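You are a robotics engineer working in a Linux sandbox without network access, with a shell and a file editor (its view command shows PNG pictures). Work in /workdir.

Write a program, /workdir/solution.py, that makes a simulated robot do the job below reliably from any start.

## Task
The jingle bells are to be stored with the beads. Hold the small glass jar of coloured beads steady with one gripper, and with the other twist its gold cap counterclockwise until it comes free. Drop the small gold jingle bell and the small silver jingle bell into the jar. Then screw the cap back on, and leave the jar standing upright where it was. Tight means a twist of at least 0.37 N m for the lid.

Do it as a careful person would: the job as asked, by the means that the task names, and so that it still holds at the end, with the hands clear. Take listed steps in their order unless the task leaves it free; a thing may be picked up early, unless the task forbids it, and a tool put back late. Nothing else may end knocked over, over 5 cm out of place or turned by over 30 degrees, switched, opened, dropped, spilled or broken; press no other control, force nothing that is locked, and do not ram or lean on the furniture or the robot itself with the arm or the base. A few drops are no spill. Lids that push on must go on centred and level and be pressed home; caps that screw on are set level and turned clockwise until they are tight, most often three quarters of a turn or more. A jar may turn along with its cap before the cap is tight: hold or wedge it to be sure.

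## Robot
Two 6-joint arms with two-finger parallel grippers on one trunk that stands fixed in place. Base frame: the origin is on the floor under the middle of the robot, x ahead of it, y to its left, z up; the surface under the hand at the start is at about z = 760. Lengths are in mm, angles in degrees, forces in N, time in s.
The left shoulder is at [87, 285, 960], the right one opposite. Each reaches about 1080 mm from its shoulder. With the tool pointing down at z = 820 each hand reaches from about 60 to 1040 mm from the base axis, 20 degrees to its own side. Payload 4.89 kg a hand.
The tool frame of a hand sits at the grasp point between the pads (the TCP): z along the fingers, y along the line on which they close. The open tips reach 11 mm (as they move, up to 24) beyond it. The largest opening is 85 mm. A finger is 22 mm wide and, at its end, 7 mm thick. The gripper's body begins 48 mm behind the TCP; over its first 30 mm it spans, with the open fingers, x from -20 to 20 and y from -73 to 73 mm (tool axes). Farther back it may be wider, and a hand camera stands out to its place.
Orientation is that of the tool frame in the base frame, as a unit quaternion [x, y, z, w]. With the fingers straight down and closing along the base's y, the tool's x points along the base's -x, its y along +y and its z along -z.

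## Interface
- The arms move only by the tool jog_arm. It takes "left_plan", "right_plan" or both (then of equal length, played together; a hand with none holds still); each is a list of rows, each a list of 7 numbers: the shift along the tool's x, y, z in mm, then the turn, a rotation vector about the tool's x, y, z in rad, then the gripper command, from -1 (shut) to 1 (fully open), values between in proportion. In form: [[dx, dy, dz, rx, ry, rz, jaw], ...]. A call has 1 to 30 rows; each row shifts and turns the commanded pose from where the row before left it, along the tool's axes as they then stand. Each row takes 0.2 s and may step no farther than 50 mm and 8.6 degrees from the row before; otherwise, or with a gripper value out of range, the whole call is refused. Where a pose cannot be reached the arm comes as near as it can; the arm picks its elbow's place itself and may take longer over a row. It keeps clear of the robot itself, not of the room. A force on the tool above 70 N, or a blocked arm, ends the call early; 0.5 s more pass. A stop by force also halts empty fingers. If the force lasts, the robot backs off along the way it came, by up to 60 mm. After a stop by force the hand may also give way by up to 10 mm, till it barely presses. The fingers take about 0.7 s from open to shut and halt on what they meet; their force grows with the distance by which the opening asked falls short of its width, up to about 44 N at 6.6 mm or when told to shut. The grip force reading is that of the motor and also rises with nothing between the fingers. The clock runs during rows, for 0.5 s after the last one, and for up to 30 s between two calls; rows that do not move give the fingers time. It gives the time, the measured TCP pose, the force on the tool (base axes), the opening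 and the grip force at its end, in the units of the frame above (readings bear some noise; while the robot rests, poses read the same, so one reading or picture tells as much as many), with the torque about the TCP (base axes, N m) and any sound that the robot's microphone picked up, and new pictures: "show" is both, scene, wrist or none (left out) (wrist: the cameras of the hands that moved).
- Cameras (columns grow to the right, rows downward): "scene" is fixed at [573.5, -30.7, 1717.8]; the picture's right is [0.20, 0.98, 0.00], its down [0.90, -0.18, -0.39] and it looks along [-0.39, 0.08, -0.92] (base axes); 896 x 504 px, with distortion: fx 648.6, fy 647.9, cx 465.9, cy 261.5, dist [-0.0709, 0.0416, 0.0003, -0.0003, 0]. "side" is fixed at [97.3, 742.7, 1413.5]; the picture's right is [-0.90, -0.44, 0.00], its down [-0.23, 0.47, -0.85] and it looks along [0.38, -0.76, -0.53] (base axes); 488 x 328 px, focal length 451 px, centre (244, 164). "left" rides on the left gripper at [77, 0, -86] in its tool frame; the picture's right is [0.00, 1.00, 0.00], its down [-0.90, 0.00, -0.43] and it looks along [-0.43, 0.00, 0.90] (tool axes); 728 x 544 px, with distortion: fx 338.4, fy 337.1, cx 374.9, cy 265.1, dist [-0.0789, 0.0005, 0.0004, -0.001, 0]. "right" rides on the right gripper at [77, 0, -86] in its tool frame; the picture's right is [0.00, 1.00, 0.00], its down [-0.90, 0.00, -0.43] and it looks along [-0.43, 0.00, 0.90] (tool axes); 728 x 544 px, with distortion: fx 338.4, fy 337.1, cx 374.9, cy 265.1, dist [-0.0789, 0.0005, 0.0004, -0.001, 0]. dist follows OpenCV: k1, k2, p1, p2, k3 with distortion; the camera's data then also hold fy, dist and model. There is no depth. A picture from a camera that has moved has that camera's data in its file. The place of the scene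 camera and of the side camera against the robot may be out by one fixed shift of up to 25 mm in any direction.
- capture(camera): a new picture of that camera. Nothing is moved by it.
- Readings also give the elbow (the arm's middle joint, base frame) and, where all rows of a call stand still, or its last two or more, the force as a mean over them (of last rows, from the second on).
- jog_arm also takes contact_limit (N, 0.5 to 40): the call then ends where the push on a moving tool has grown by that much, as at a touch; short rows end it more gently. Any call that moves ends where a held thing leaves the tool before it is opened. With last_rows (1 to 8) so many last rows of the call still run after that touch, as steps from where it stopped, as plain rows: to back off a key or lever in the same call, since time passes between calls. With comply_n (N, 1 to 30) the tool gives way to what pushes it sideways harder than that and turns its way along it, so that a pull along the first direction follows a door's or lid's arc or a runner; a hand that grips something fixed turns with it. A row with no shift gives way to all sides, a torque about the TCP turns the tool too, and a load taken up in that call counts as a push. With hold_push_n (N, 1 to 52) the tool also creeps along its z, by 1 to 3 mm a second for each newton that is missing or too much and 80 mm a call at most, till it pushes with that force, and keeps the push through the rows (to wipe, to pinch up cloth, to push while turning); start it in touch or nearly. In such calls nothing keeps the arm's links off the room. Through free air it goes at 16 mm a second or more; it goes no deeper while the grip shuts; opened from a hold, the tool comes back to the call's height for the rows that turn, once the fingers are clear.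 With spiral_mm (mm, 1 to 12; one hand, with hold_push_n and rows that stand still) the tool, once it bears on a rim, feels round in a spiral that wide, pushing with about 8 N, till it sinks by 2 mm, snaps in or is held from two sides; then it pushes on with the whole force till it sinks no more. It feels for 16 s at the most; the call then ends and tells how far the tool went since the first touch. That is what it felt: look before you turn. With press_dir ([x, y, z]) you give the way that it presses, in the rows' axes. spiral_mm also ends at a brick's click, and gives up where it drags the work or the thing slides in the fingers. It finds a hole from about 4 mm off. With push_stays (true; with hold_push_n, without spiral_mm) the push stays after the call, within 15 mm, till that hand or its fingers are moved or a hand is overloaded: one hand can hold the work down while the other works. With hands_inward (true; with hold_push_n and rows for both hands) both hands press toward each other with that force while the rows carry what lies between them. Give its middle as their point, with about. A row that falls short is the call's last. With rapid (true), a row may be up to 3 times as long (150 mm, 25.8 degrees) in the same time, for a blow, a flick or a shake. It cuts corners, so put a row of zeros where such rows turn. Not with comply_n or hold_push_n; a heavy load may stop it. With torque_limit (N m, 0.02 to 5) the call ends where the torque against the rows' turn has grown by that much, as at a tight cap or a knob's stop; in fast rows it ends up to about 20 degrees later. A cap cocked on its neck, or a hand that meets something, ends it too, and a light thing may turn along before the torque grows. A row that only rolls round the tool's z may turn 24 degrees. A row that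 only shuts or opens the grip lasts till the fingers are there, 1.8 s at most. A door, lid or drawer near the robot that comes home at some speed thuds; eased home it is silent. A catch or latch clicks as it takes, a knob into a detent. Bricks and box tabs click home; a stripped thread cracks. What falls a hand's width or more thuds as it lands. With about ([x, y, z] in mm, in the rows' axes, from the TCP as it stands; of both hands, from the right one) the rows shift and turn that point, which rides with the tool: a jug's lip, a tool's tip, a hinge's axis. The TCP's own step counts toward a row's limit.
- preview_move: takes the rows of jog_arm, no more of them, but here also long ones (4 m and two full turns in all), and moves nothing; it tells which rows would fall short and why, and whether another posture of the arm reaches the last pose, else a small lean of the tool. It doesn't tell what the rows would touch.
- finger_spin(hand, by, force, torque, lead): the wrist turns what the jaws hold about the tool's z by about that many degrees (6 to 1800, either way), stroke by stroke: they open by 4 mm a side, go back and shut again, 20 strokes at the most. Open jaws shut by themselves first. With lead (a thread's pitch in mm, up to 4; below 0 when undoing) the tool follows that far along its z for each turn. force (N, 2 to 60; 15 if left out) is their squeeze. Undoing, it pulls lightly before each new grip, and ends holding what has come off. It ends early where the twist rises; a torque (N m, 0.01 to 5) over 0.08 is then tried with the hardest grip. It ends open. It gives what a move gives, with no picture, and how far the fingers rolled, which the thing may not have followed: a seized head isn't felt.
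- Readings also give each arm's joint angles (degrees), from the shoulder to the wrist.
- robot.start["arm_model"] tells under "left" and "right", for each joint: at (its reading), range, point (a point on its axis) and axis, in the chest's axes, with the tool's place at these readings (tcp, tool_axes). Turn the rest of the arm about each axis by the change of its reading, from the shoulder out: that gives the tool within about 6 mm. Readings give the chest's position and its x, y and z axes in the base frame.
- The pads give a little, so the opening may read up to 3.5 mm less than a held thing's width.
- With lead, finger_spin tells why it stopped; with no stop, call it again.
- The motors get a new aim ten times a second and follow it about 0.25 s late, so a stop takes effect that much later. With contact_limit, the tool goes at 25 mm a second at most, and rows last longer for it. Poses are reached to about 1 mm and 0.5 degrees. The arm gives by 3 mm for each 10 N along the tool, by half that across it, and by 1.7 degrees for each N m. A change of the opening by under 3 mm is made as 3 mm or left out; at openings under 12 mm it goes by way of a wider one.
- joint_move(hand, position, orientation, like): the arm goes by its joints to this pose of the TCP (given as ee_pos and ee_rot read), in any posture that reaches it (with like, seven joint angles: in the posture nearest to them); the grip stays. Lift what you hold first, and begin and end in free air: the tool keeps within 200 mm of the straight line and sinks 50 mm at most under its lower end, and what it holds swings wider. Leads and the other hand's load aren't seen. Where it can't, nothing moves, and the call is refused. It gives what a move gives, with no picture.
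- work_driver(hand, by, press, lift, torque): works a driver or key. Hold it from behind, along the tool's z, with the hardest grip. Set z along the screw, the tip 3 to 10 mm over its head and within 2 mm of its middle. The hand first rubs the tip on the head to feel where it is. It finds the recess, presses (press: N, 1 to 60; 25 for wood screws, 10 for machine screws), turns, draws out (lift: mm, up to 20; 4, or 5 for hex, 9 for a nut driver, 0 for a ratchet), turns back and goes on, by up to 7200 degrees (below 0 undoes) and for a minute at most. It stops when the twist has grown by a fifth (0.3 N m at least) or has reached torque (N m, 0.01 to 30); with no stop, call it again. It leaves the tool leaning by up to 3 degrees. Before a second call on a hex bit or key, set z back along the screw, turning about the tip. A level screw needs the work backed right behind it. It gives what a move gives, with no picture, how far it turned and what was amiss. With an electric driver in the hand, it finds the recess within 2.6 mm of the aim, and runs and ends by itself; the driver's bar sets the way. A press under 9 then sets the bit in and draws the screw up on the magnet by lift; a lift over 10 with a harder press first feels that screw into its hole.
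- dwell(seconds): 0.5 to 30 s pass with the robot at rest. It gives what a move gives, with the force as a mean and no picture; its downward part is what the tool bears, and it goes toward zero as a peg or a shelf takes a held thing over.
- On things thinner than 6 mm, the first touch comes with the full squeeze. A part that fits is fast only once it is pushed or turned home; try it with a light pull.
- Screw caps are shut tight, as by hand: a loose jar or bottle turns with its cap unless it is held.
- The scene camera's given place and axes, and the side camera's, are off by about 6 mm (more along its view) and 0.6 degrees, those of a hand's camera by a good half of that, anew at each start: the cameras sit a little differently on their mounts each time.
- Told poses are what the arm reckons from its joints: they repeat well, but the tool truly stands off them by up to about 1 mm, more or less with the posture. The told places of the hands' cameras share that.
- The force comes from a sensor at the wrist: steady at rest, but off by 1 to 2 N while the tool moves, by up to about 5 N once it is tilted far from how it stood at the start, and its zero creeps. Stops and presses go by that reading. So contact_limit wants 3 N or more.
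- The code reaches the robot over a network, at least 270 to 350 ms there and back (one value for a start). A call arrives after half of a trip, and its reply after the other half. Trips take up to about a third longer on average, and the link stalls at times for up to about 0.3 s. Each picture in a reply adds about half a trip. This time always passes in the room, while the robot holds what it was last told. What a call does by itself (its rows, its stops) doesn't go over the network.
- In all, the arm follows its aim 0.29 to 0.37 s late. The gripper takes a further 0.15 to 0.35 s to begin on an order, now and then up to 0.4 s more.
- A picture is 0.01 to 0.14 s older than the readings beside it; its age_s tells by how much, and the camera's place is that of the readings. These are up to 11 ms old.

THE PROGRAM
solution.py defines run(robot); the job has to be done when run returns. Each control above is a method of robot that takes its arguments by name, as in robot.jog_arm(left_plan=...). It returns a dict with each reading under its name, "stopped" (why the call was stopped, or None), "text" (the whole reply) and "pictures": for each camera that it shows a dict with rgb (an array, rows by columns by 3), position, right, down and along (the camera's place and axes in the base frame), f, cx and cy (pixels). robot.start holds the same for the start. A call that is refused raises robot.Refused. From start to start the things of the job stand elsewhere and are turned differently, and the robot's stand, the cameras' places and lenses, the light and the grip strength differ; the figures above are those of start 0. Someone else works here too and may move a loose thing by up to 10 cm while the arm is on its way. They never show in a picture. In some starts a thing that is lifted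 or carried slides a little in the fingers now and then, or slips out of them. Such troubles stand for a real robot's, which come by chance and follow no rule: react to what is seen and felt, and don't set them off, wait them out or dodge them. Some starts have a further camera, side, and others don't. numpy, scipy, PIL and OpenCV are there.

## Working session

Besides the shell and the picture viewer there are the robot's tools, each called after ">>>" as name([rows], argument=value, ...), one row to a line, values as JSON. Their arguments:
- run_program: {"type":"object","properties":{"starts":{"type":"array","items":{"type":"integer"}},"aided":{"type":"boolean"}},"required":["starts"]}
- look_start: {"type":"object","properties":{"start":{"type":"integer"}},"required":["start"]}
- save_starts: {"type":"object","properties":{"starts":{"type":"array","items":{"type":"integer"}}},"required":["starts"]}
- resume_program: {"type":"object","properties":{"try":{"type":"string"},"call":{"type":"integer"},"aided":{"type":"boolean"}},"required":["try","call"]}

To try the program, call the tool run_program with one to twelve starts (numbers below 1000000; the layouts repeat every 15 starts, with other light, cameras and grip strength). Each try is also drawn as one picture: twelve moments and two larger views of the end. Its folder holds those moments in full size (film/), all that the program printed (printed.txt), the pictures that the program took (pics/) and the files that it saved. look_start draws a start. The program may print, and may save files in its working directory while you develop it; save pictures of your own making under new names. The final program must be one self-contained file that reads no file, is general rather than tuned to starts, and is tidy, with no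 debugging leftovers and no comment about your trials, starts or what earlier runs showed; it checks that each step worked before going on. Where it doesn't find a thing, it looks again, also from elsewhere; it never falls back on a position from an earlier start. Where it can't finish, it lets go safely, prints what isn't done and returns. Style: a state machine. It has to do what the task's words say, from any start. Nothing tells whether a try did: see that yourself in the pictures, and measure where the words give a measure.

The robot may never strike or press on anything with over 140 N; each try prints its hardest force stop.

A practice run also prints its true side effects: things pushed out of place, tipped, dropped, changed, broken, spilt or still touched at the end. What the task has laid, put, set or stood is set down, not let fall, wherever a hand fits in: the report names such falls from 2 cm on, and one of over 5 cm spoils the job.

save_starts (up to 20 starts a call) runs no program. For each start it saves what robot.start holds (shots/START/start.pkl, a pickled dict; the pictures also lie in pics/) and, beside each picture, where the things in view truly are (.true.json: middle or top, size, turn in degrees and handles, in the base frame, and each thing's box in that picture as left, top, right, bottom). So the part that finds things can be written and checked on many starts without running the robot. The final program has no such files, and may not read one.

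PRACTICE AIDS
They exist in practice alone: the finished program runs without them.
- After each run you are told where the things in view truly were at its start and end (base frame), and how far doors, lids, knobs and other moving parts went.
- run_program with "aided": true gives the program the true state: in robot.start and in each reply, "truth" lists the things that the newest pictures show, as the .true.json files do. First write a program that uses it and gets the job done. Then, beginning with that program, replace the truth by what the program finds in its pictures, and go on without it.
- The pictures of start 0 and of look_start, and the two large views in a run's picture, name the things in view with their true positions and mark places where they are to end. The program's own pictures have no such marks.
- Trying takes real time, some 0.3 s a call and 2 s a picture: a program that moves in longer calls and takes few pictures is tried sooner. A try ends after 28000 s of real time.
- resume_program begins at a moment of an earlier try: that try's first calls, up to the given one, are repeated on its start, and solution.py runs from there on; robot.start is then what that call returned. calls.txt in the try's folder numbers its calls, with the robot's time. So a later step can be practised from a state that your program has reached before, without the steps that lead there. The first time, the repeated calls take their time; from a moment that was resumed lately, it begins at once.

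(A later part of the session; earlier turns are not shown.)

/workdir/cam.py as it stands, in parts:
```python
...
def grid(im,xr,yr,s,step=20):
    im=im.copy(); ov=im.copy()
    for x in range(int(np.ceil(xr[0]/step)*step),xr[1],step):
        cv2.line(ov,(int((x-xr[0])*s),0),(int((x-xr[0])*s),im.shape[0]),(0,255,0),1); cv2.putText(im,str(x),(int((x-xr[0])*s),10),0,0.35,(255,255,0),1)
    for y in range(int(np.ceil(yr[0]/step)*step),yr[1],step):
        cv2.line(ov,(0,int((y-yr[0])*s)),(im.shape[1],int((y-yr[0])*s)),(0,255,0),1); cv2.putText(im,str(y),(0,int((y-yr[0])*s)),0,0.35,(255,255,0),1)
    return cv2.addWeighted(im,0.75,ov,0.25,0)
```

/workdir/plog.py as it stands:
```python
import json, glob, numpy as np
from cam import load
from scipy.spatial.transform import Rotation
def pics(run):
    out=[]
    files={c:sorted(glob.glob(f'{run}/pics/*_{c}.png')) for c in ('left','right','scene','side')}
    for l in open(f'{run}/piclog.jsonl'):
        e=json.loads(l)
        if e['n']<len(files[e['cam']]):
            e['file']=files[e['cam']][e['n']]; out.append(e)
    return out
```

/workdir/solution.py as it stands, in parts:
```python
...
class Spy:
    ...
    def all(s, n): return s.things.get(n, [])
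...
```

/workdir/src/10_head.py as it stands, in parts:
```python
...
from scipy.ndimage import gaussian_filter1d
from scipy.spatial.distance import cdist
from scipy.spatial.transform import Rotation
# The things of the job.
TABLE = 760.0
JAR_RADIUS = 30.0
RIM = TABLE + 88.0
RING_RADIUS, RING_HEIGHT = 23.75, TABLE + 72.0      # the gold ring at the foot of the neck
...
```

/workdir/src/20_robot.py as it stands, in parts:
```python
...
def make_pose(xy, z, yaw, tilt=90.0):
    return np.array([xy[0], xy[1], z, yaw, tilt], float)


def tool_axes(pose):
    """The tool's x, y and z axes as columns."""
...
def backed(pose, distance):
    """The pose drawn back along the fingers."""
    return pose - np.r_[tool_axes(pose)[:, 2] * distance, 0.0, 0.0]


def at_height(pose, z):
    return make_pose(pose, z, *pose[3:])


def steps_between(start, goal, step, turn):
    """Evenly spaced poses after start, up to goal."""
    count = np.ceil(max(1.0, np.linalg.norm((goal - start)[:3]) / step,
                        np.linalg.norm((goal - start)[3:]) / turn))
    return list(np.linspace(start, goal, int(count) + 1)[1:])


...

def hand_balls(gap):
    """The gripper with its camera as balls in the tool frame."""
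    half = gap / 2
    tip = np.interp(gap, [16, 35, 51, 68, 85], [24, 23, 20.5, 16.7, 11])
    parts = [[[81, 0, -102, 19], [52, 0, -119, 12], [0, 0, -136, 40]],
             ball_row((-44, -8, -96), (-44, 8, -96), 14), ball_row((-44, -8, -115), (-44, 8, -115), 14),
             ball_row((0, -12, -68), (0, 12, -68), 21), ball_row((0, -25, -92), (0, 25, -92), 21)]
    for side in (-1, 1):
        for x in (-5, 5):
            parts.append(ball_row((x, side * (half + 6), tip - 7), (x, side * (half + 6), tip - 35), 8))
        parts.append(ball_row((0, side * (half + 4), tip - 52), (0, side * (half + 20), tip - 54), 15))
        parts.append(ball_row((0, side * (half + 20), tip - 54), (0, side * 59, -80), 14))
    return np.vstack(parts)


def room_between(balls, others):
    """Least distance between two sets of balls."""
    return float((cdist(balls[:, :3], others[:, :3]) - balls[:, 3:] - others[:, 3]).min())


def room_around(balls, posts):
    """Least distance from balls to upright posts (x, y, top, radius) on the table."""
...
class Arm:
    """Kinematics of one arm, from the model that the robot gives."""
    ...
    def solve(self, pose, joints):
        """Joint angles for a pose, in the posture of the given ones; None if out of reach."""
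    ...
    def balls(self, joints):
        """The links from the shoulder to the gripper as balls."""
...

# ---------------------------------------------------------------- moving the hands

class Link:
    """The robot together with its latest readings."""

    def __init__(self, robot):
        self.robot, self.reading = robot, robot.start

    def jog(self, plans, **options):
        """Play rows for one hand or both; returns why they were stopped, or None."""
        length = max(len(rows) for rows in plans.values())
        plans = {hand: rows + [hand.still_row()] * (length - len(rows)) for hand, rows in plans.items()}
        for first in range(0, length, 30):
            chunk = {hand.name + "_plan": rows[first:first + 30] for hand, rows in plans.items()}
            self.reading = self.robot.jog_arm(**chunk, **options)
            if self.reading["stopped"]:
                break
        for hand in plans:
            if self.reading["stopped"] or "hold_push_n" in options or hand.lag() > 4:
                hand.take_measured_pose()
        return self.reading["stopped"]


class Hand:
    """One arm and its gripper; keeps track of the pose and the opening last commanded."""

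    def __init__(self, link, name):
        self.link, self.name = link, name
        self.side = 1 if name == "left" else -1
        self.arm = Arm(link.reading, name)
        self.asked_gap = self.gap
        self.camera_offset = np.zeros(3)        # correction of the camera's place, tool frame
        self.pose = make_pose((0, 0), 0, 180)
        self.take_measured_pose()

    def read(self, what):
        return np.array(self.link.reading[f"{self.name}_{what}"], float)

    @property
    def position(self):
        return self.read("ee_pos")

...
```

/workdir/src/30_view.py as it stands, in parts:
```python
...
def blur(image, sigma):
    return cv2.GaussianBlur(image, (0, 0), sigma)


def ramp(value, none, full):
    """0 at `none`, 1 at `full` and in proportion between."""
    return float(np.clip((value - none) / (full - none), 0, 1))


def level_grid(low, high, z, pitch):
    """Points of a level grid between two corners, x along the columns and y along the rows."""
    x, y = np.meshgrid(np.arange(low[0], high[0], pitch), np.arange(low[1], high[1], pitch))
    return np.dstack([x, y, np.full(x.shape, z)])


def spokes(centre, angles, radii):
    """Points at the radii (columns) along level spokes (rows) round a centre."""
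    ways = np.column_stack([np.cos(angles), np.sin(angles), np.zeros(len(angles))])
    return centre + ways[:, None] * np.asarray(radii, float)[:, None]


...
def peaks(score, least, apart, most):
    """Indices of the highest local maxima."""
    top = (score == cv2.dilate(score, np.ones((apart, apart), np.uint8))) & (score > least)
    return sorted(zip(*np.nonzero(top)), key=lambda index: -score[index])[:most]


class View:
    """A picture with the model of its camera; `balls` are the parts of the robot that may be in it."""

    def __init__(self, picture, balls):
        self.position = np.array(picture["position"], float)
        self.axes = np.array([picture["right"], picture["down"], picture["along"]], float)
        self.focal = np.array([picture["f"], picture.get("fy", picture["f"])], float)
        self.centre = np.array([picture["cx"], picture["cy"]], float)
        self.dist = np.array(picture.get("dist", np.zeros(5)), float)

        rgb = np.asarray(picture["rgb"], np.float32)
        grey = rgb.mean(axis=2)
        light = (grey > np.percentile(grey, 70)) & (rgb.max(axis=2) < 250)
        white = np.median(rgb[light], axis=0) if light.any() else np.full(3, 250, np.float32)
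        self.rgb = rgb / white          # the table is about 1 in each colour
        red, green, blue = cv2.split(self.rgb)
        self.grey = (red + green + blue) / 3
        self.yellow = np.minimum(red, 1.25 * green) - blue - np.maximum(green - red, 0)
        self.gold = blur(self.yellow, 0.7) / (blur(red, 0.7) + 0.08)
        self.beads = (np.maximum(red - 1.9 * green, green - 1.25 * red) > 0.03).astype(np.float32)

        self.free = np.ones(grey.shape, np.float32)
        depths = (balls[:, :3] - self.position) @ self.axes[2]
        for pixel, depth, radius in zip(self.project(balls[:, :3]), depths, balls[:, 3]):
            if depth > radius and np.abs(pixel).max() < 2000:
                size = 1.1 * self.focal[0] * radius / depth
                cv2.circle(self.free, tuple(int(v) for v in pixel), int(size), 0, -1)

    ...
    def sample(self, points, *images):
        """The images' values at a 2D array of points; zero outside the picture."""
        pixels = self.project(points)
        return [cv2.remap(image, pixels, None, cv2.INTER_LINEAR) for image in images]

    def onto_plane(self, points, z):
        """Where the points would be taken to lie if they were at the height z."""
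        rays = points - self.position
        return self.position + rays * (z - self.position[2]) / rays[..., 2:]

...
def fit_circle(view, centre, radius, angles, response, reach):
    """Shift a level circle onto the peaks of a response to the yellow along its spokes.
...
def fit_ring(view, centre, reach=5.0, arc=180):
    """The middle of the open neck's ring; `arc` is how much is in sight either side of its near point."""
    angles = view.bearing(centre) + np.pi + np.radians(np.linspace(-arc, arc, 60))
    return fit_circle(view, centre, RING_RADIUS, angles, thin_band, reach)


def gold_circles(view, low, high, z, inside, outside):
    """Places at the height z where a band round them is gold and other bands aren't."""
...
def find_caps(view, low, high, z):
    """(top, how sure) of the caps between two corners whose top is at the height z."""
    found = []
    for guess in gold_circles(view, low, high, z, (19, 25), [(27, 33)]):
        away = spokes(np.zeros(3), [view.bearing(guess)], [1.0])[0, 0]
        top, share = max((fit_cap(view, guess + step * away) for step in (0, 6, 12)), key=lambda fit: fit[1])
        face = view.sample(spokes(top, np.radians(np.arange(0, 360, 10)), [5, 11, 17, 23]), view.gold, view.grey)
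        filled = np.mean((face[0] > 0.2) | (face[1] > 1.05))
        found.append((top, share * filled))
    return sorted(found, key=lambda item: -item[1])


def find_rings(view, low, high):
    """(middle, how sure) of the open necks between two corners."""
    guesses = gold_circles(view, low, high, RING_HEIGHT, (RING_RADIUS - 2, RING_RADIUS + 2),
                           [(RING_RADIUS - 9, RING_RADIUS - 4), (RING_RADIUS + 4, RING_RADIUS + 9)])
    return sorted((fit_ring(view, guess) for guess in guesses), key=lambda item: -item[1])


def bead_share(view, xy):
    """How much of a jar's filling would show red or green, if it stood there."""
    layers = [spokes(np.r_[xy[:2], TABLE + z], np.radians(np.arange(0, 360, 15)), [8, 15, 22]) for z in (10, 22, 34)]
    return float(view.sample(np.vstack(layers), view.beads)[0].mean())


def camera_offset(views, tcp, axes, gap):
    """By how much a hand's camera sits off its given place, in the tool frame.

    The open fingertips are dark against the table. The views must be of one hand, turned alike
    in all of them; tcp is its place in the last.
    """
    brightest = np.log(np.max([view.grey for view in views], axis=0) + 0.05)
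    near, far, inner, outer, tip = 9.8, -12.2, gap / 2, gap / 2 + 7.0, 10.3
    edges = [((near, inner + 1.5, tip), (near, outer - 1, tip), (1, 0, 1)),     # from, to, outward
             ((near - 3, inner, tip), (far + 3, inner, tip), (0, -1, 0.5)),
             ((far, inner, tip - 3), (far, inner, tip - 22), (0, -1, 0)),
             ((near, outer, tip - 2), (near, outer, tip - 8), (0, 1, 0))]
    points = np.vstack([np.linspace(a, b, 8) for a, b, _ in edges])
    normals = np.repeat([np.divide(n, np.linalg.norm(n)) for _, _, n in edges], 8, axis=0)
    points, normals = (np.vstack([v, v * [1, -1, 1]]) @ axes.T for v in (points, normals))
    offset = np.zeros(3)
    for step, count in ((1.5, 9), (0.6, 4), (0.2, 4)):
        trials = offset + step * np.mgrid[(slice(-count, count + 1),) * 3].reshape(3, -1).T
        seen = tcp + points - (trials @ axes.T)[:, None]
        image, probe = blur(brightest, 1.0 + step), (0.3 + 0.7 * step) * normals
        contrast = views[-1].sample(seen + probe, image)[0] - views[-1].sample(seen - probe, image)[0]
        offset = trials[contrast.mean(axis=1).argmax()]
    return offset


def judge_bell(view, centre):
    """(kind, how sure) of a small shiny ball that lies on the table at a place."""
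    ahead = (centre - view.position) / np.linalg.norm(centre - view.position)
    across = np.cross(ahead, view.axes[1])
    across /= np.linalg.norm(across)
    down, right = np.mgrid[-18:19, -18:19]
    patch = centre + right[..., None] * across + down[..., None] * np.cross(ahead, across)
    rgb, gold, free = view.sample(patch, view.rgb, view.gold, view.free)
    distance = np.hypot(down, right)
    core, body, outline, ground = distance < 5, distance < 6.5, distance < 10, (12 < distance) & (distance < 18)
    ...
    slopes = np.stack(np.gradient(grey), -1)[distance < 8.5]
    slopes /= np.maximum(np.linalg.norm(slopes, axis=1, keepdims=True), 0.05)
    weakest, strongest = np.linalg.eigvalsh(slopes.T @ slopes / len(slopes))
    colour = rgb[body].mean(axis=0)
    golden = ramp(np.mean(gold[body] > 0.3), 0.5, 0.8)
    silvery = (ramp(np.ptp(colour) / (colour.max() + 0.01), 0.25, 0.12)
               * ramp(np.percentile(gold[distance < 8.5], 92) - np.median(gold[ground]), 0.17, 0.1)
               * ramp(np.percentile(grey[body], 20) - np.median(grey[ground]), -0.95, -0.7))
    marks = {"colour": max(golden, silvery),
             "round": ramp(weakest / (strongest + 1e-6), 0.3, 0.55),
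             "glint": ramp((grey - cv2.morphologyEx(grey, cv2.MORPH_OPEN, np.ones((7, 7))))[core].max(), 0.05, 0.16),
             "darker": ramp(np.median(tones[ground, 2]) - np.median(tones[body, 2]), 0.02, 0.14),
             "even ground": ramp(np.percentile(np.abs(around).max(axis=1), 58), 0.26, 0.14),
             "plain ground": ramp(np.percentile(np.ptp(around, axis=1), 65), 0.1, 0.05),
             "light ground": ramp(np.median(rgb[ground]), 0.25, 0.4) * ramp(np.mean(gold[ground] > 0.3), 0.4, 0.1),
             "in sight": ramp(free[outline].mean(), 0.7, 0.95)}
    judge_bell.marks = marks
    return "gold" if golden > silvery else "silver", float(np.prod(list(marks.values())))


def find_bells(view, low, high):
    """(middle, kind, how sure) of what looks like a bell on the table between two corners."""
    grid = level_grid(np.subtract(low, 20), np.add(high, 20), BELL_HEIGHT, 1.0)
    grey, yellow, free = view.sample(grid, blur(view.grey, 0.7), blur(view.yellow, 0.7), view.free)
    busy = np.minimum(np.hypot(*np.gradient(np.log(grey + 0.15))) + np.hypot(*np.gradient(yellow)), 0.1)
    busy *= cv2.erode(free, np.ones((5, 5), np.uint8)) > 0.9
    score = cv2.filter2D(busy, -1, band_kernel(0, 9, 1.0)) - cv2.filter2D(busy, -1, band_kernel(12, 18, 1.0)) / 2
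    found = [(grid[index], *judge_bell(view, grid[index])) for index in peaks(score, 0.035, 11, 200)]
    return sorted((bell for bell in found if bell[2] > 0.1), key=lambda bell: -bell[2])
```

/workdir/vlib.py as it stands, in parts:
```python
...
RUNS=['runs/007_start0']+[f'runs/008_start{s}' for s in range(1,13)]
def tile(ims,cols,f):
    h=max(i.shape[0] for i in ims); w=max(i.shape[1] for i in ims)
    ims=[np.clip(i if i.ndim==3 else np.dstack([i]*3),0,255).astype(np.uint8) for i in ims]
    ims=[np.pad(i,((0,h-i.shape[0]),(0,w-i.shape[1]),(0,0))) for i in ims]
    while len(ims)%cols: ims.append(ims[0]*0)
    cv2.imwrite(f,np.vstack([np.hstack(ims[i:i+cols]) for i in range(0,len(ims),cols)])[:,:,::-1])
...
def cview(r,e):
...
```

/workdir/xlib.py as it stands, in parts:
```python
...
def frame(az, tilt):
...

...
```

View /workdir/tmp/a.png

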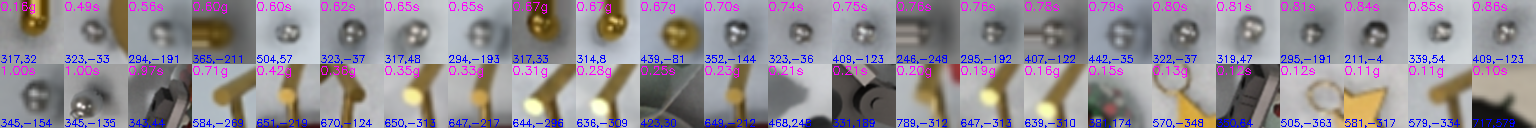

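```bash
cd /workdir
cat >> src/30_view.py <<'E'


def raised_points(view, others):
    """Points of the edges in a view that the other views show to stand above the table."""
    ground = level_grid(*WORK_AREA, TABLE, 3.0)
    seen = view.sample(ground, view.free)[0] > 0.9
    if not seen.any():
        return np.zeros((0, 3))
    rows, columns = np.nonzero(seen)
    ground = ground[rows.min():rows.max() + 1, columns.min():columns.max() + 1]
    rise = (view.position - ground) / (view.position[2] - TABLE)

    def window(image):
        return cv2.blur(image, (5, 5))

    def detail(source, points):
        edges, free = source.sample(points, source.edges, source.free)
        return edges, window(np.einsum("ijk,ijk->ij", edges, edges)), window(free) > 0.99

    own, own_power, own_free = detail(view, ground)
    heights, matches = np.arange(0.0, 240.0, 6.0), []
    for height in heights:
        total, count = 0.0, 0.0
        for other in others:
            edges, power, free = detail(other, ground + height * rise)
            total = total + free * 2 * window(np.einsum("ijk,ijk->ij", own, edges)) / (own_power + power + 1e-4)
            count = count + free
        matches.append(np.where(count > 0, total / (count + 0.15), np.nan))
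    matches = np.array(matches)
    flat = np.fmax(matches[0], matches[1])
    matches = np.nan_to_num(matches)
    best = matches.max(axis=0)
    height = heights[(matches > best - 0.02).argmax(axis=0)]
    raised = own_free & (own_power > 0.003) & (best > 0.76) & (best > flat + 0.25)
    return (ground + height[..., None] * rise)[raised]


def find_posts(sweeps):
    """Upright posts (x, y, top, radius) that cover what stands on the table; a sweep is one camera's views."""
    points = np.vstack([raised_points(view, [other for other in sweep if other is not view])
                        for sweep in sweeps for view in sweep])
    cells, counts = np.unique(np.round(points / [16, 16, 12]).astype(int), axis=0, return_counts=True)
    tops = {(x, y): z for x, y, z in cells[counts >= 8]}
    return np.array([[16 * x, 16 * y, 12 * z + 6, 9] for (x, y), z in tops.items()], float).reshape(-1, 4)
E
python3 - <<'E'
p='/workdir/src/30_view.py'; s=open(p).read()
s=s.replace('''        self.free = np.ones(grey.shape, np.float32)
''','''        tones = np.log(self.rgb + 0.15)
        self.edges = blur(tones, 1.5) - blur(tones, 4.0)

        self.free = np.ones(grey.shape, np.float32)
''')
s=s.replace("size = 1.1 * self.focal[0] * radius / depth","size = 1.1 * self.focal[0] * radius / depth + 12")
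open(p,'w').write(s)
p='/workdir/src/10_head.py'; s=open(p).read()
s=s.replace("TABLE = 760.0\n","TABLE = 760.0\nWORK_AREA = (170.0, -560.0), (860.0, 640.0)\n")
open(p,'w').write(s)
E
cat > t_post.py <<'E'
from vlib import *
import sys
ims=[]
for r in [RUNS[int(i)] for i in sys.argv[1:]]:
    P=[e for e in pics(r) if e['tag']=='survey']
    sw=[[cview(r,e) for e in P if e['cam']==c] for c in('left','right')]
    t=time.time(); posts=find_posts(sw); print(r,len(posts),round(time.time()-t,1))
    g=level_grid(*WORK_AREA,TABLE,2.5); S=[v.sample(g,v.rgb,v.free) for s in sw for v in s]
    im=np.clip(sum(a*f[...,None] for a,f in S)/(sum(f for a,f in S)[...,None]+1e-3)*200,0,255).astype(np.uint8).copy()
    for x,y,z,_ in posts:
        col=(0,160,0) if z<785 else (0,0,255) if z<825 else (255,0,255) if z<875 else (255,0,0)
        cv2.circle(im,(int((x-170)/2.5),int((y+560)/2.5)),3,col,-1)
    ims.append(im)
tile(ims,len(ims),'tmp/a.png')
E
python3 t_post.py 0 2 4 5 8 12
```

```text
runs/007_start0 141 7.0
runs/008_start2 119 7.9
runs/008_start4 93 7.2
runs/008_start5 132 6.8
runs/008_start8 132 7.4
runs/008_start12 112 7.5
```

View /workdir/tmp/a.png

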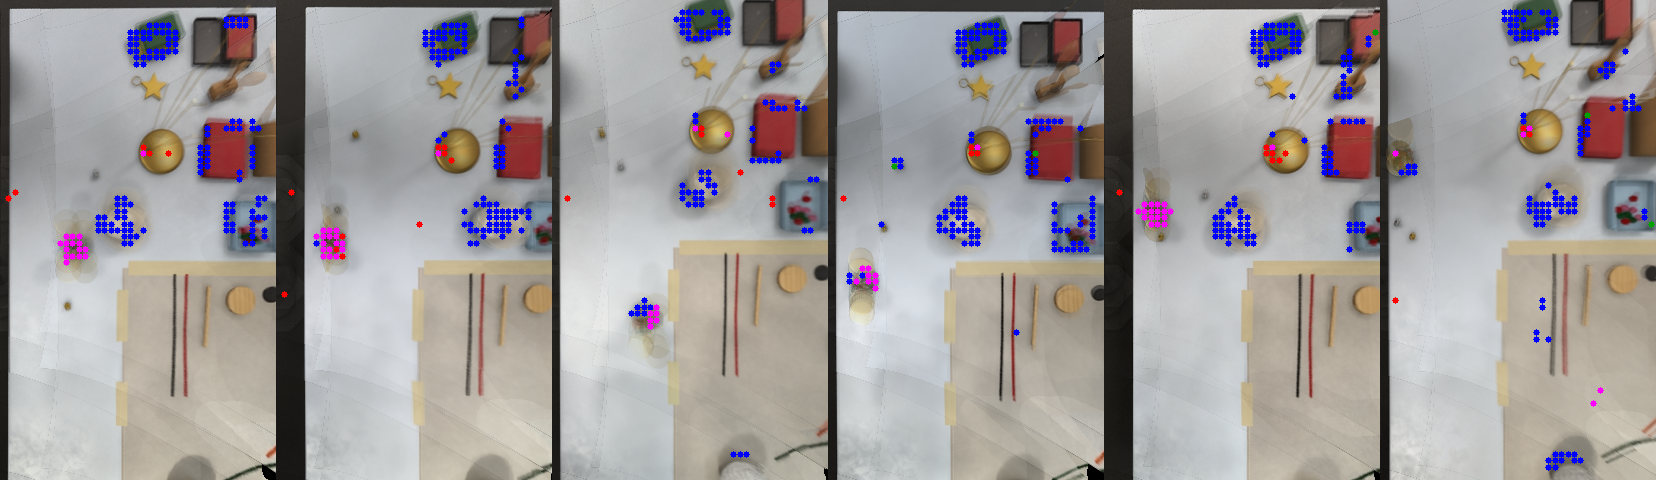

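```bash
cd /workdir; python3 - <<'E'
p='/workdir/src/30_view.py'; s=open(p).read()
s=s.replace("(own_power > 0.003) & (best > 0.76) & (best > flat + 0.25)","(own_power > 0.001) & (best > 0.7) & (best > flat + 0.25)")
s=s.replace('''    cells, counts = np.unique(np.round(points / [16, 16, 12]).astype(int), axis=0, return_counts=True)
    tops = {(x, y): z for x, y, z in cells[counts >= 8]}
    return np.array([[16 * x, 16 * y, 12 * z + 6, 9] for (x, y), z in tops.items()], float).reshape(-1, 4)
''','''    cells, counts = np.unique(np.round(points / 12), axis=0, return_counts=True)
    points = 12 * cells[counts >= 6]
    if len(points) == 0:
        return np.zeros((0, 4))
    showing, denying = 0, 0
    for view in sum(sweeps, []):
        busy, free = view.sample(points[None], cv2.dilate(view.busy, np.ones((11, 11), np.uint8)), view.free)
        showing, denying = showing + (free[0] > 0.9), denying + ((free[0] > 0.9) & (busy[0] < BLANK))
    tops = {(x, y): z for x, y, z in points[(denying <= showing // 6) & (showing >= 3)]}
    return np.array([[x, y, z + 6, 9] for (x, y), z in tops.items()], float).reshape(-1, 4)
''')
s=s.replace('''        self.edges = blur(tones, 1.5) - blur(tones, 4.0)
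''','''        self.edges = blur(tones, 1.5) - blur(tones, 4.0)
        self.busy = np.abs(self.edges).max(axis=2)
''')
open(p,'w').write(s)
p='/workdir/src/10_head.py'; s=open(p).read()
s+='BLANK = 0.022               # contrast under which a picture shows nothing\n'
open(p,'w').write(s)
E
python3 t_post.py 0 2 4 5 8 12; cp tmp/a.png tmp/b.png; python3 t_post.py 1 3 6 7 9 10; python3 -c "
import cv2,numpy as np
cv2.imwrite('tmp/a.png',np.vstack([cv2.imread('tmp/b.png')[60:400],cv2.imread('tmp/a.png')[60:400]]))"
```

```text
runs/007_start0 248 8.3
runs/008_start2 175 7.2
runs/008_start4 187 7.4
runs/008_start5 244 8.0
runs/008_start8 210 7.3
runs/008_start12 206 7.1
runs/008_start1 209 6.9
runs/008_start3 177 6.2
runs/008_start6 200 7.5
runs/008_start7 194 7.5
runs/008_start9 182 7.3
runs/008_start10 175 7.3
```

View /workdir/tmp/a.png

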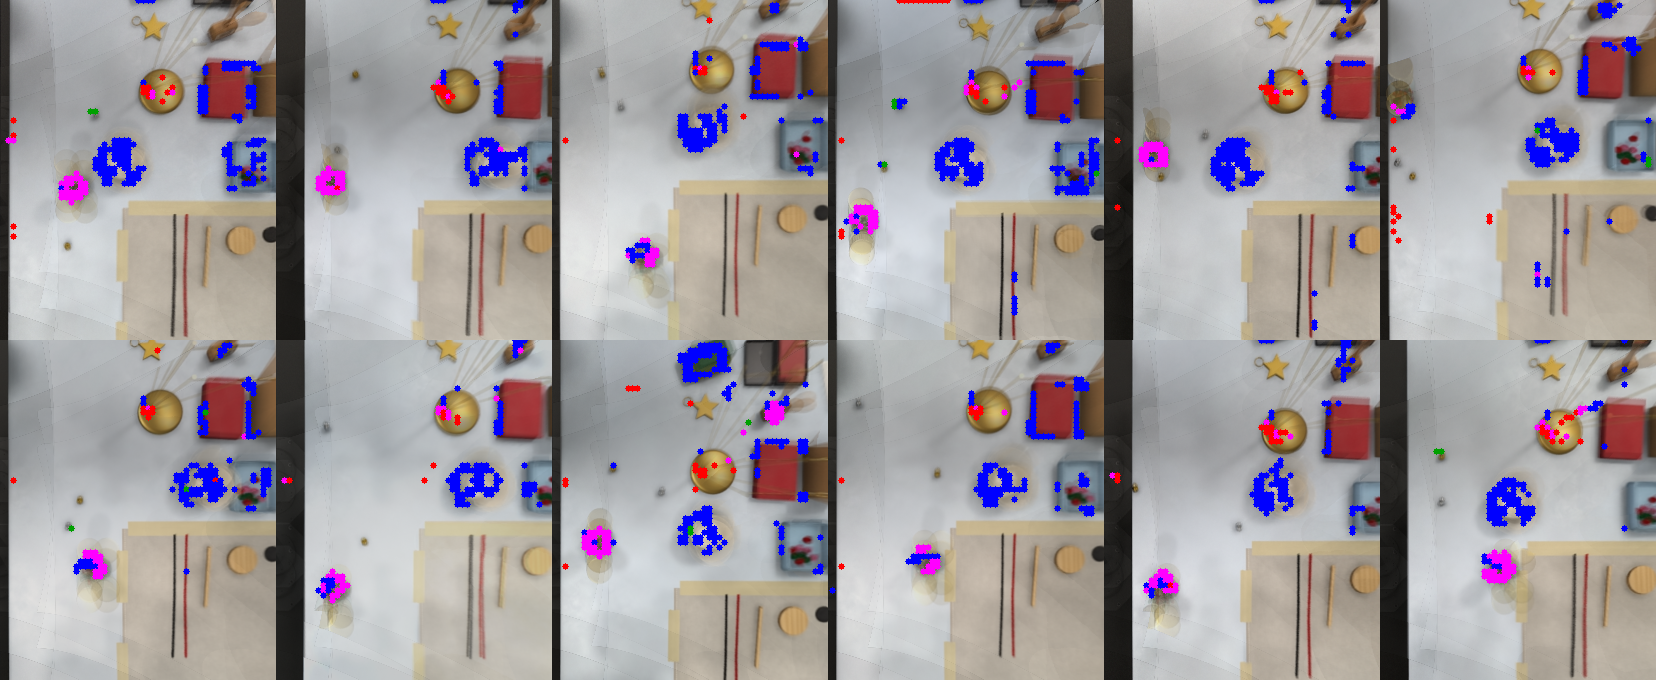

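```bash
cd /workdir; python3 - <<'E'
p='/workdir/src/30_view.py'; s=open(p).read()
s=s.replace('''    tops = {(x, y): z for x, y, z in points[(denying <= showing // 6) & (showing >= 3)]}
''','''    points = points[(denying <= showing // 6) & (showing >= 3)]
    _, clump = connected_components(cdist(points, points) < 30, directed=False)
    standing = [n for n in set(clump) if (clump == n).sum() >= 5 and points[clump == n, 2].min() < TABLE + 70]
    tops = {(x, y): z for x, y, z in points[np.isin(clump, standing)]}
''')
open(p,'w').write(s)
E
sed -i 's/^from scipy.spatial.distance import cdist/from scipy.sparse.csgraph import connected_components\nfrom scipy.spatial.distance import cdist/' src/10_head.py
python3 t_post.py 0 2 4 5 8 12 >/dev/null; cp tmp/a.png tmp/b.png; python3 t_post.py 1 3 6 7 9 10 > /dev/null; python3 -c "
import cv2,numpy as np
cv2.imwrite('tmp/a.png',cv2.resize(np.vstack([cv2.imread('tmp/b.png')[60:400],cv2.imread('tmp/a.png')[60:400]]),None,fx=.75,fy=.75,interpolation=cv2.INTER_AREA))"
```

```text
(no output)
```

View /workdir/tmp/a.png

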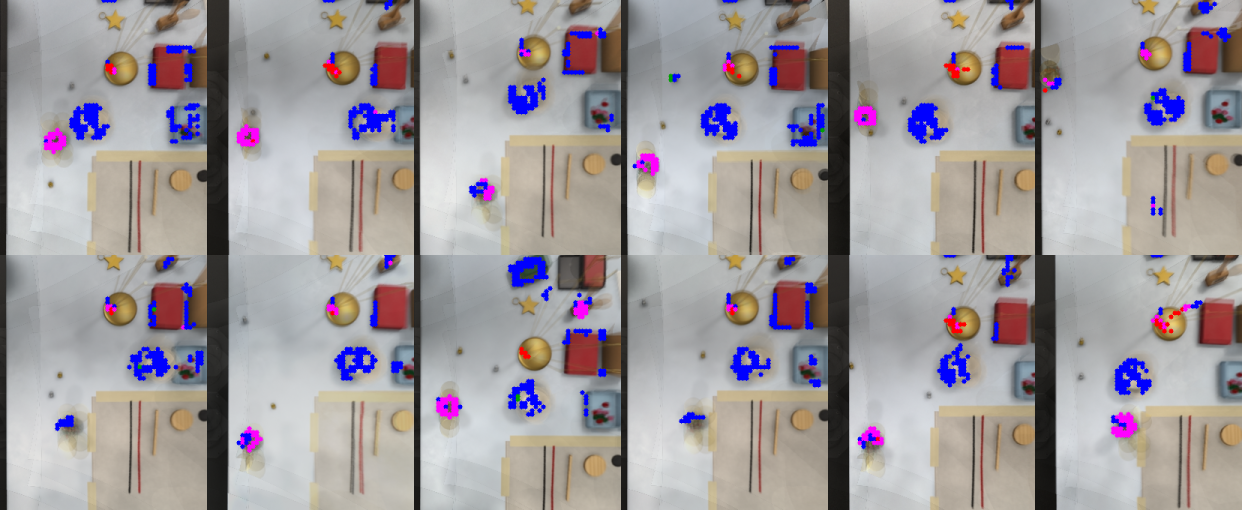

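```bash
cd /workdir; cat > src/10_head.py <<'E'
"""Store two jingle bells in a screw-capped jar of beads.

One hand holds the jar from the side while the other unscrews the cap. That hand lays the cap
on the table, drops the bells in and sets the cap back on; then the jar is held again and the
cap is screwed tight. Everything is found with the hand cameras.

Lengths are in mm, angles in degrees, forces in N and torques in N m. A hand's pose is
(x, y, z, yaw, tilt): the fingers point `tilt` below the horizontal toward the bearing `yaw`
and close along a level line; at a tilt of 90 they point down, the camera on the `yaw` side.
"""
from collections import Counter
from functools import partial

import cv2
import numpy as np
from scipy.ndimage import gaussian_filter1d
from scipy.sparse.csgraph import connected_components
from scipy.spatial.distance import cdist
from scipy.spatial.transform import Rotation

# The things of the job.
TABLE = 760.0
WORK_AREA = (170.0, -560.0), (860.0, 640.0)
JAR_RADIUS = 30.0
RIM = TABLE + 88.0
RING_RADIUS, RING_HEIGHT = 23.75, TABLE + 72.0      # the gold ring at the foot of the neck
CAP_RADIUS, CAP_HEIGHT = 25.0, 13.8                 # to the rounded edge of its top
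CAP_TOP = TABLE + 90.0                              # screwed down
CAP_LIFT = 3.5                                      # how much higher it sits before the thread takes
THREAD_PITCH = 4.0
BELL_RADIUS = 8.0
BELL_HEIGHT = TABLE + BELL_RADIUS

# How they are handled.
OPEN, SHUT = 85.0, 0.0
HOLD_TILT, HOLD_HEIGHT, HOLD_SETBACK = 20.0, TABLE + 38.0, 4.0
STAND_OFF = 110.0           # where the holding hand begins its way in
STROKE = 45.0               # either side of the hold's bearing, clear of the holding hand's camera
CAP_GAP, BELL_GAP = 66.0, 36.0
CAP_GRIP = 10.0             # TCP above the cap's top
BELL_GRIP = 18.5            # TCP above the bell's middle
LOOK = 60.0                 # TCP above a thing while it is measured
STRAY = 130.0               # how far from its last place a thing is looked for
HIGH = TABLE + 320.0
TIGHT, FIRM = 0.37, 0.60    # the twist asked for, and the one aimed at
LINK_MARGIN = 40.0          # room that the robot wants between one arm's links and the other arm
BLANK = 0.022               # contrast under which a picture shows nothing


class Stuck(Exception):
    """The job can't go on."""
E
python3 - <<'E'
p='/workdir/src/20_robot.py'; s=open(p).read()
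a=s.index("# ---------------------------------------------------------------- moving the hands")
s=s[:a]+'''# ---------------------------------------------------------------- moving the hands

def routes(start, goal):
    """Ways of going up or down, across and up or down again; the shortest first, then the highest."""
    way = (goal - start)[:2]
    aside = np.array([-way[1], way[0]]) / (np.linalg.norm(way) + 1e-6)
    low, high = sorted((start[2], goal[2]))
    found = []
    for z in {high, *np.arange(low, HIGH + 30, 30)}:
        for bow in (0, -80, 80, -160, 160) if np.linalg.norm(way) > 30 else (0,):
            middle = at_height((start + goal) / 2, z) + np.r_[bow * aside, 0, 0, 0]
            length = 2 * max(z - high, 0) + 1.5 * abs(bow) - 0.2 * min(z, high)
            found.append((length, [at_height(start, z), middle, at_height(goal, z), goal]))
    return [route for _, route in sorted(found, key=lambda item: item[0])]


class Link:
    """The robot together with its latest readings."""

    def __init__(self, robot):
        self.robot, self.reading = robot, robot.start
        self.hands = Hand(self, "left"), Hand(self, "right")

    def jog(self, plans, **options):
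        """Play rows for one hand or both; returns why they ended early, or None."""
        length = max(len(rows) for rows in plans.values())
        plans = {hand: rows + [hand.still_row()] * (length - len(rows)) for hand, rows in plans.items()}
        stop = None
        for first in range(0, length, 30):
            chunk = {hand.name + "_plan": rows[first:first + 30] for hand, rows in plans.items()}
            self.reading = self.robot.jog_arm(**chunk, **options)
            stop = self.reading["stopped"] or ("fell short" if "out of reach" in self.reading["text"] else None)
            if stop:
                break
        for hand in plans:
            if stop or "hold_push_n" in options or hand.lag() > 5:
                hand.take_measured_pose()
        return stop


class Hand:
    """One arm and its gripper; keeps track of the pose and the opening last commanded."""

    def __init__(self, link, name):
        self.link, self.name = link, name
        self.side = 1 if name == "left" else -1
        self.arm = Arm(link.reading, name)
        self.rest = make_pose((400, 480 * self.side), HIGH, 180)
        self.asked_gap = self.gap
        self.load = None                # "cap" or "bell" while it is carried
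        self.camera_offset = None       # correction of the camera's place, in the tool frame
        self.sight_error = 0.0          # how far to the camera's side things still seem to lie
        self.pose = make_pose((0, 0), 0, 180)
        self.take_measured_pose()

    def read(self, what):
        return np.array(self.link.reading[f"{self.name}_{what}"], float)

    @property
    def other(self):
        return self.link.hands[self.side > 0]

    @property
    def position(self):
        return self.read("ee_pos")

    @property
    def axes(self):
        return Rotation.from_quat(self.read("ee_rot")).as_matrix()

    @property
    def gap(self):
        return float(self.read("finger_gap"))

    @property
    def joints(self):
        return self.read("joint angles")[Arm.JOINTS]

    def lag(self):
        return np.linalg.norm(self.position - self.pose[:3])

    def take_measured_pose(self):
        axes = self.aim = self.axes
        yaw = np.degrees(np.arctan2(axes[0, 1], -axes[1, 1]))
        yaw += 360 * np.round((self.pose[3] - yaw) / 360)
        self.pose = np.r_[self.position, yaw, np.degrees(np.arctan2(-axes[2, 2], axes[2, 0]))]

    def still_row(self):
        return [0.0] * 6 + [float(np.clip(2 * self.asked_gap / OPEN - 1, -1, 1))]

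    def rows_through(self, waypoints, step=35.0, turn=7.5):
        """Rows along straight lines through the waypoints, which become the commanded pose."""
        rows = []
        for waypoint in waypoints:
            for pose in steps_between(self.pose, waypoint, step, turn):
                axes = tool_axes(pose)
                shift = self.aim.T @ (pose - self.pose)[:3]
                twist = Rotation.from_matrix(self.aim.T @ axes).as_rotvec()
                rows.append([*map(float, shift), *map(float, twist), self.still_row()[6]])
                self.pose, self.aim = pose, axes
        return rows

    def move(self, *waypoints, step=35.0, turn=7.5, rest=0, **options):
        rows = self.rows_through(waypoints, step, turn) + [self.still_row()] * rest
        return self.link.jog({self: rows}, **options)

    def settle(self, pose, within=0.3):
        """Creep until the measured place is the one asked."""
        for _ in range(3):
            miss = pose[:3] - self.position
            if np.linalg.norm(miss[:2]) < within and abs(miss[2]) < 2 * within:
                break
            self.take_measured_pose()
            self.move(pose, step=5.0, rest=2)

    def grip(self, gap):
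        """Drive the fingers to an opening; returns the one that they reach."""
        self.asked_gap = gap
        self.link.jog({self: [self.still_row()]})
        return self.gap

    def picture(self):
        """What View takes: a new picture of this hand's camera and the robot's shape."""
        picture = self.link.robot.capture(camera=self.name)["pictures"][self.name]
        return picture, np.vstack([self.shape(with_load=False)[0], *self.other.shape()])

    def look(self):
        return View(*self.picture(), self.axes @ self.camera_offset)

    def shape(self, pose=None, joints=None, gap=None, with_load=True):
        """(balls of the gripper, balls of the arm), as they are now or as they would be."""
        pose = self.pose if pose is None else pose
        gripper = hand_balls(max(self.gap, self.asked_gap) if gap is None else gap, self.load if with_load else None)
        gripper[:, :3] = gripper[:, :3] @ tool_axes(pose).T + pose[:3]
        return gripper, self.arm.balls(self.joints if joints is None else joints)

    def seed(self, pose):
        """Joint angles for a pose with the elbow up and the wrist unwound; None if out of reach."""
        reach = pose[:2] - self.arm.points[0, :2]
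        swing = -self.side * np.degrees(np.arctan2(reach[1], reach[0])) - 15
        joints = [swing, 0, 110, 110, 90, swing + self.side * (pose[3] - 180)]
        above = make_pose(pose, max(pose[2], TABLE + 200), pose[3])
        for between in [above] + steps_between(above, pose, 100, 25):
            joints = None if joints is None else self.arm.solve(between, joints)
        return joints

    def rooms(self, poses, joints, posts, other, gap=None):
        """Clearance at each pose in turn from the posts, the table and the other arm's shape."""
        for pose in poses:
            joints = None if joints is None else self.arm.solve(pose, joints)
            if joints is None:
                yield -np.inf
                return
            gripper, arm = self.shape(pose, joints, gap)
            whole = np.vstack([gripper, arm])
            yield min(room_around(whole, posts), (arm[:, 2] - arm[:, 3]).min() - TABLE,
                      room_between(gripper, other[0]),
                      min(room_between(arm, other[0]), room_between(whole, other[1])) - LINK_MARGIN)

    def room(self, poses, posts, other, gap=None):
        """Least clearance over poses that would be taken one after the other."""
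        return min(self.rooms(poses, self.seed(poses[0]), posts, other, gap))

    def plan(self, goal, posts, wanted):
        """The shortest route that keeps the wanted room, except near its ends; else the roomiest."""
        other = self.other.shape()
        at_start = min(self.rooms([self.pose], self.joints, posts, other))
        at_goal = self.room([goal], posts, other)
        best, most = None, -np.inf
        for route in routes(self.pose, goal):
            poses = sum((steps_between(a, b, 25, 12) for a, b in zip([self.pose] + route, route)), [])
            spare = np.inf
            for pose, room in zip(poses, self.rooms(poses, self.joints, posts, other)):
                ends = [near + 0.3 * np.linalg.norm((pose - end)[:3]) - 2
                        for near, end in ((at_start, self.pose), (at_goal, goal))]
                spare = min(spare, room - min(wanted, *ends)) if np.isfinite(room) else -np.inf
                if spare <= most:
                    break
            if spare > most:
                best, most = route, spare
            if most >= 0:
                break
        if best is None:
            raise Stuck(f"the {self.name} hand can't reach {goal[:3].round()}")
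        return best

    def travel(self, goal, posts):
        """Go to a pose through free air. Ends early only if the load is lost."""
        for wanted in (20, 45, 70):
            route = self.plan(goal, posts, wanted)
            waypoints = [b for a, b in zip([self.pose] + route, route) if np.abs(b - a).max() > 1e-6]
            stop = waypoints and self.move(*waypoints, step=15.0 if self.load else 35.0)
            if not stop or (self.load and not self.has_load()):
                return
        raise Stuck(f"the {self.name} hand's way is blocked: {stop}")

    def has_load(self):
        low, high = {"cap": (45, 55), "bell": (10, 22)}[self.load]
        return low < self.gap < high
'''
s=s.replace('''def hand_balls(gap):
    """The gripper with its camera as balls in the tool frame."""''','''def hand_balls(gap, load=None):
    """The gripper with its camera and what it carries, as balls in the tool frame."""''')
s=s.replace('''    return np.vstack(parts)
''','''    if load == "cap":
        ring = spokes(np.array([0, 0, CAP_GRIP + 7]), np.radians(np.arange(0, 360, 30)), [18])[:, 0]
        parts.append(np.column_stack([ring, np.full(len(ring), 8)]))
    if load == "bell":
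        parts.append([0, 0, BELL_GRIP, BELL_RADIUS])
    return np.vstack(parts)
''')
open(p,'w').write(s)

p='/workdir/src/30_view.py'; s=open(p).read()
s=s.replace('''    def __init__(self, picture, balls):
        self.position = np.array(picture["position"], float)''','''    def __init__(self, picture, balls, offset=0.0):
        self.position = np.array(picture["position"], float) + offset''')
a=s.index("def find_rings"); b=s.index("def camera_offset")
s=s[:a]+'''def find_rings(view, low, high):
    """(middle, how sure) of the rings of open necks between two corners."""
    found = []
    for guess in gold_circles(view, low, high, RING_HEIGHT, (22, 26), [(15, 20), (28, 33)]):
        centre, share = fit_ring(view, guess)
        inside = view.sample(spokes(centre, np.radians(np.arange(0, 360, 10)), [5, 10, 15]), view.gold)[0]
        found.append((centre, share * ramp(np.mean(inside > 0.25), 0.6, 0.35)))
    return found


def find_jars(view, low, high, top):
    """(place, how sure) of jars of beads: of the cap's top at that height or, with none, of the ring."""
    found = []
    for place, sure in find_rings(view, low, high) if top is None else find_caps(view, low, high, top):
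        filling = [spokes(np.r_[place[:2], TABLE + z], np.radians(np.arange(0, 360, 15)), [8, 15, 22])
                   for z in (10, 22, 34)]
        beads = view.sample(np.vstack(filling), view.beads)[0].mean()
        found.append((place, sure * (0.5 + 0.5 * ramp(beads, 0.005, 0.03))))
    return found


'''+s[b:]
s=s.replace('''        found.append((top, share * filled))
    return sorted(found, key=lambda item: -item[1])''','''        found.append((top, share * ramp(filled, 0.5, 0.85)))
    return found''')
s=s.replace('''def find_bells(view, low, high):
    """(middle, kind, how sure) of what looks like a bell on the table between two corners."""''','''def find_bells(view, low, high, kind):
    """(middle, how sure) of what looks like a gold or a silver bell on the table between two corners."""''')
s=s.replace('''    found = [(grid[index], *judge_bell(view, grid[index])) for index in peaks(score, 0.035, 11, 200)]
    return sorted((bell for bell in found if bell[2] > 0.1), key=lambda bell: -bell[2])
''','''    return [(grid[index], judge_bell(view, grid[index], kind)) for index in peaks(score, 0.035, 11, 200)]
''')
s=s.replace('''def judge_bell(view, centre):
    """(kind, how sure) of a small shiny ball that lies on the table at a place."""''','''def judge_bell(view, centre, kind):
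    """How sure it is that a small shiny ball of that metal lies on the table at a place."""''')
s=s.replace('''"colour": max(golden, silvery),''','''"colour": golden if kind == "gold" else silvery,''')
s=s.replace('''    judge_bell.marks = marks
    return "gold" if golden > silvery else "silver", float(np.prod(list(marks.values())))''','''    return float(np.prod(list(marks.values())))''')
s=s.replace("cdist(points, points) < 30","cdist(points, points) < 38")
s+='''

def agreed(views, find):
    """The place on which the views agree best, and their summed sureness."""
    found = [[(place, sure) for place, sure in find(view, *WORK_AREA) if sure > 0.3] for view in views]
    best = None, 0.0
    for guess, _ in sum(found, []):
        near = [[item for item in items if np.linalg.norm(item[0] - guess) < 10] for items in found]
        places, sures = zip(*(max(items, key=lambda item: item[1]) for items in near if items))
        support = float(np.sum(np.square(sures)))
        if support > best[1]:
            best = np.average(places, axis=0, weights=sures), support
    return best


def is_bare(views, xy, radius):
    """Whether some view shows nothing but table round a place."""
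    disc = spokes(np.r_[xy, TABLE], np.radians(np.arange(0, 360, 6)), np.arange(0, radius, 3.0))
    for view in views:
        busy, grey, gold, free = view.sample(disc, view.busy, view.grey, view.gold, view.free)
        if free.min() > 0.9 and busy.max() < 2 * BLANK and grey.min() > 0.45 and abs(np.median(gold)) < 0.07:
            return True
    return False
'''
open(p,'w').write(s)
E
cat > src/50_job.py <<'E'


# ---------------------------------------------------------------- the job

def turned(xy, bearing, distance):
    return xy[:2] + distance * np.array([np.cos(np.radians(bearing)), np.sin(np.radians(bearing))])


class Job:
    """The state machine: each state is a method that returns the next one, or None at the end."""

    def __init__(self, robot):
        self.link = Link(robot)
        self.holder, self.turner = self.link.hands
        self.bearing = None                             # of the hold, while the jar is held
        self.jar = None                                 # x, y
        self.cap_top = CAP_TOP                          # None while the cap is off the jar
        self.cap = None                                 # x, y while it lies on the table
        self.cap_marks = None                           # how it sat in the fingers when it was taken
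        self.bells = {"gold": None, "silver": None}     # x, y of those that are not in the jar yet
        self.twist = 0.0                                # with which the cap was screwed back on
        self.views, self.clutter = [], np.zeros((0, 4))

    def run(self):
        state, visits = self.survey, Counter()
        try:
            while state:
                visits[state] += 1
                if visits[state] > 14:
                    raise Stuck(f"{state.__name__} keeps failing")
                state = state()
        except (Stuck, self.link.robot.Refused) as trouble:
            self.give_up(trouble)

    def next_step(self):
        """The state that goes on from what has been done so far, with empty hands."""
        if self.cap_top is not None:
            return self.hold_jar
        return self.pick_bell if self.bells else self.fetch_cap

    # ------------------------------------------------------------ what the states share

    @property
    def bell(self):
        """The kind of bell whose turn it is."""
        return next(iter(self.bells), None)

    def posts(self, *skipped):
        """All that stands on the table, as posts."""
        things = {"jar": (self.jar, (self.cap_top or RIM) + 1, JAR_RADIUS), "cap": (self.cap, TABLE + 15, CAP_RADIUS + 1)}
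        things.update({kind: (xy, TABLE + 20, BELL_RADIUS + 1) for kind, xy in self.bells.items()})
        known = [[*xy, top, radius] for name, (xy, top, radius) in things.items() if xy is not None and name not in skipped]
        return np.vstack([self.clutter, *known])

    def withdraw(self, hand):
        hand.asked_gap = OPEN
        hand.travel(hand.rest, self.posts())

    def sight(self, hand, find, xy):
        """The thing's place in a new picture: where it was, or else where it surely is now; or None."""
        view = hand.look()
        for reach, least in ((12, 0.35), (STRAY, 0.6)):
            found = [(sure, place) for place, sure in find(view, xy - reach, xy + reach)
                     if sure > least and np.linalg.norm(place[:2] - xy) < reach]
            if found:
                return max(found, key=lambda item: item[0])[1][:2]
        return None

    def hover(self, find, xy, pose_over):
        """Bring the turning hand over a thing, following it if it has been moved; its place, or None."""
        hand = self.turner
        for _ in range(4):
            pose = pose_over(xy)
            hand.travel(pose, self.posts())
            if hand.load and not hand.has_load():
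                return None
            seen = self.sight(hand, find, xy)
            if seen is None:
                hand.travel(make_pose(turned(xy, pose[3], -50), max(pose[2], RIM + 50) + 70, pose[3]), self.posts())
                seen = self.sight(hand, find, xy)
            if seen is None or (np.linalg.norm(seen - xy) < 4 and hand.pose[2] < pose[2] + 10):
                return seen
            xy = seen
        return None

    def measure(self, fit, xy, z, yaws, height_known):
        """(x, y, z) of a gold circle, or None. Seen with the hand turned two ways, the camera's error drops out."""
        hand, terms, seen = self.turner, [], []
        for yaw in yaws:
            hand.travel(make_pose(xy, z + LOOK, yaw), self.posts())
            place, share = fit(hand.look(), np.r_[xy, z])
            if share < 0.45:
                return None
            terms.append(np.hstack([np.eye(2), hand.axes[:2, :2]]))
            seen.append(place[:2])
        x, y, along, across = np.linalg.solve(np.vstack(terms), np.concatenate(seen))
        if abs(across) > 4:
            return None
        if height_known:
            hand.sight_error = along
        return np.array([x, y, z - (along - hand.sight_error) / SIGHT_SLOPE])

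    def free_yaws(self, xy, z, gap, *skipped):
        """Two yaws, a quarter turn apart, with room to look at a place; the last has room to go down to z."""
        hand, posts, other = self.turner, self.posts(*skipped), self.turner.other.shape()
        high, low = ({yaw: min(hand.room([make_pose(xy, level, yaw)], posts, other, gap), 20)
                      for yaw in range(90, 271, 15)} for level in (z + LOOK - CAP_GRIP, z))
        pairs = [(first, last) for first in high for last in low if abs(first - last) == 90]
        return max(pairs, key=lambda pair: min(high[pair[0]], low[pair[1]]) + 0.3 * low[pair[1]]
                   - 0.02 * (abs(pair[0] - hand.pose[3]) + abs(pair[1] - 180)))

    def cap_in_fingers(self):
        """Where the far edge of the cap's top and the near edge of its skirt show, along the tool's x."""
        hand = self.turner
        view, arc = hand.look(), np.radians(np.linspace(-50, 50, 30))
        marks = []
        for depth, side in ((CAP_GRIP, 0.0), (CAP_GRIP + CAP_HEIGHT, np.pi)):
            centre = hand.position + depth * hand.axes[:, 2]
            place, _ = fit_circle(view, centre, CAP_RADIUS, view.bearing(centre) + side + arc, falling_edge, 7.0)
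            marks.append((place - centre) @ hand.axes[:, 0])
        return np.array(marks)

    def load_lost(self):
        hand = self.turner
        print(f"The {hand.load} slipped out of the fingers; looking for it.")
        hand.load = None
        hand.grip(CAP_GAP)
        return self.survey

    # ------------------------------------------------------------ states

    def survey(self):
        """Look the table over with both hands, from more places as long as something is missing."""
        if self.bearing is not None:
            self.release_jar()
        hands, sweeps = self.link.hands, []
        if self.views:
            for hand in (self.turner, self.holder):
                self.withdraw(hand)
        for ahead, aside in ((0, 0), (60, -170), (60, 170), (210, 0)):
            shots = {hand: [] for hand in hands}
            for x, y in ((470, 30), (470, 120), (320, 120), (320, 30)):
                stations = {hand: make_pose((x + ahead, y + aside + 170 * hand.side), HIGH, 180) for hand in hands}
                self.link.jog({hand: hand.rows_through([at_height(hand.pose, max(hand.pose[2], HIGH)), station])
                               for hand, station in stations.items()})
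                for hand in hands:
                    shots[hand].append(hand.picture())
            for hand in hands:
                if hand.camera_offset is None:
                    views = [View(*shot) for shot in shots[hand]]
                    hand.camera_offset = camera_offset(views, hand.position, hand.axes, hand.gap)
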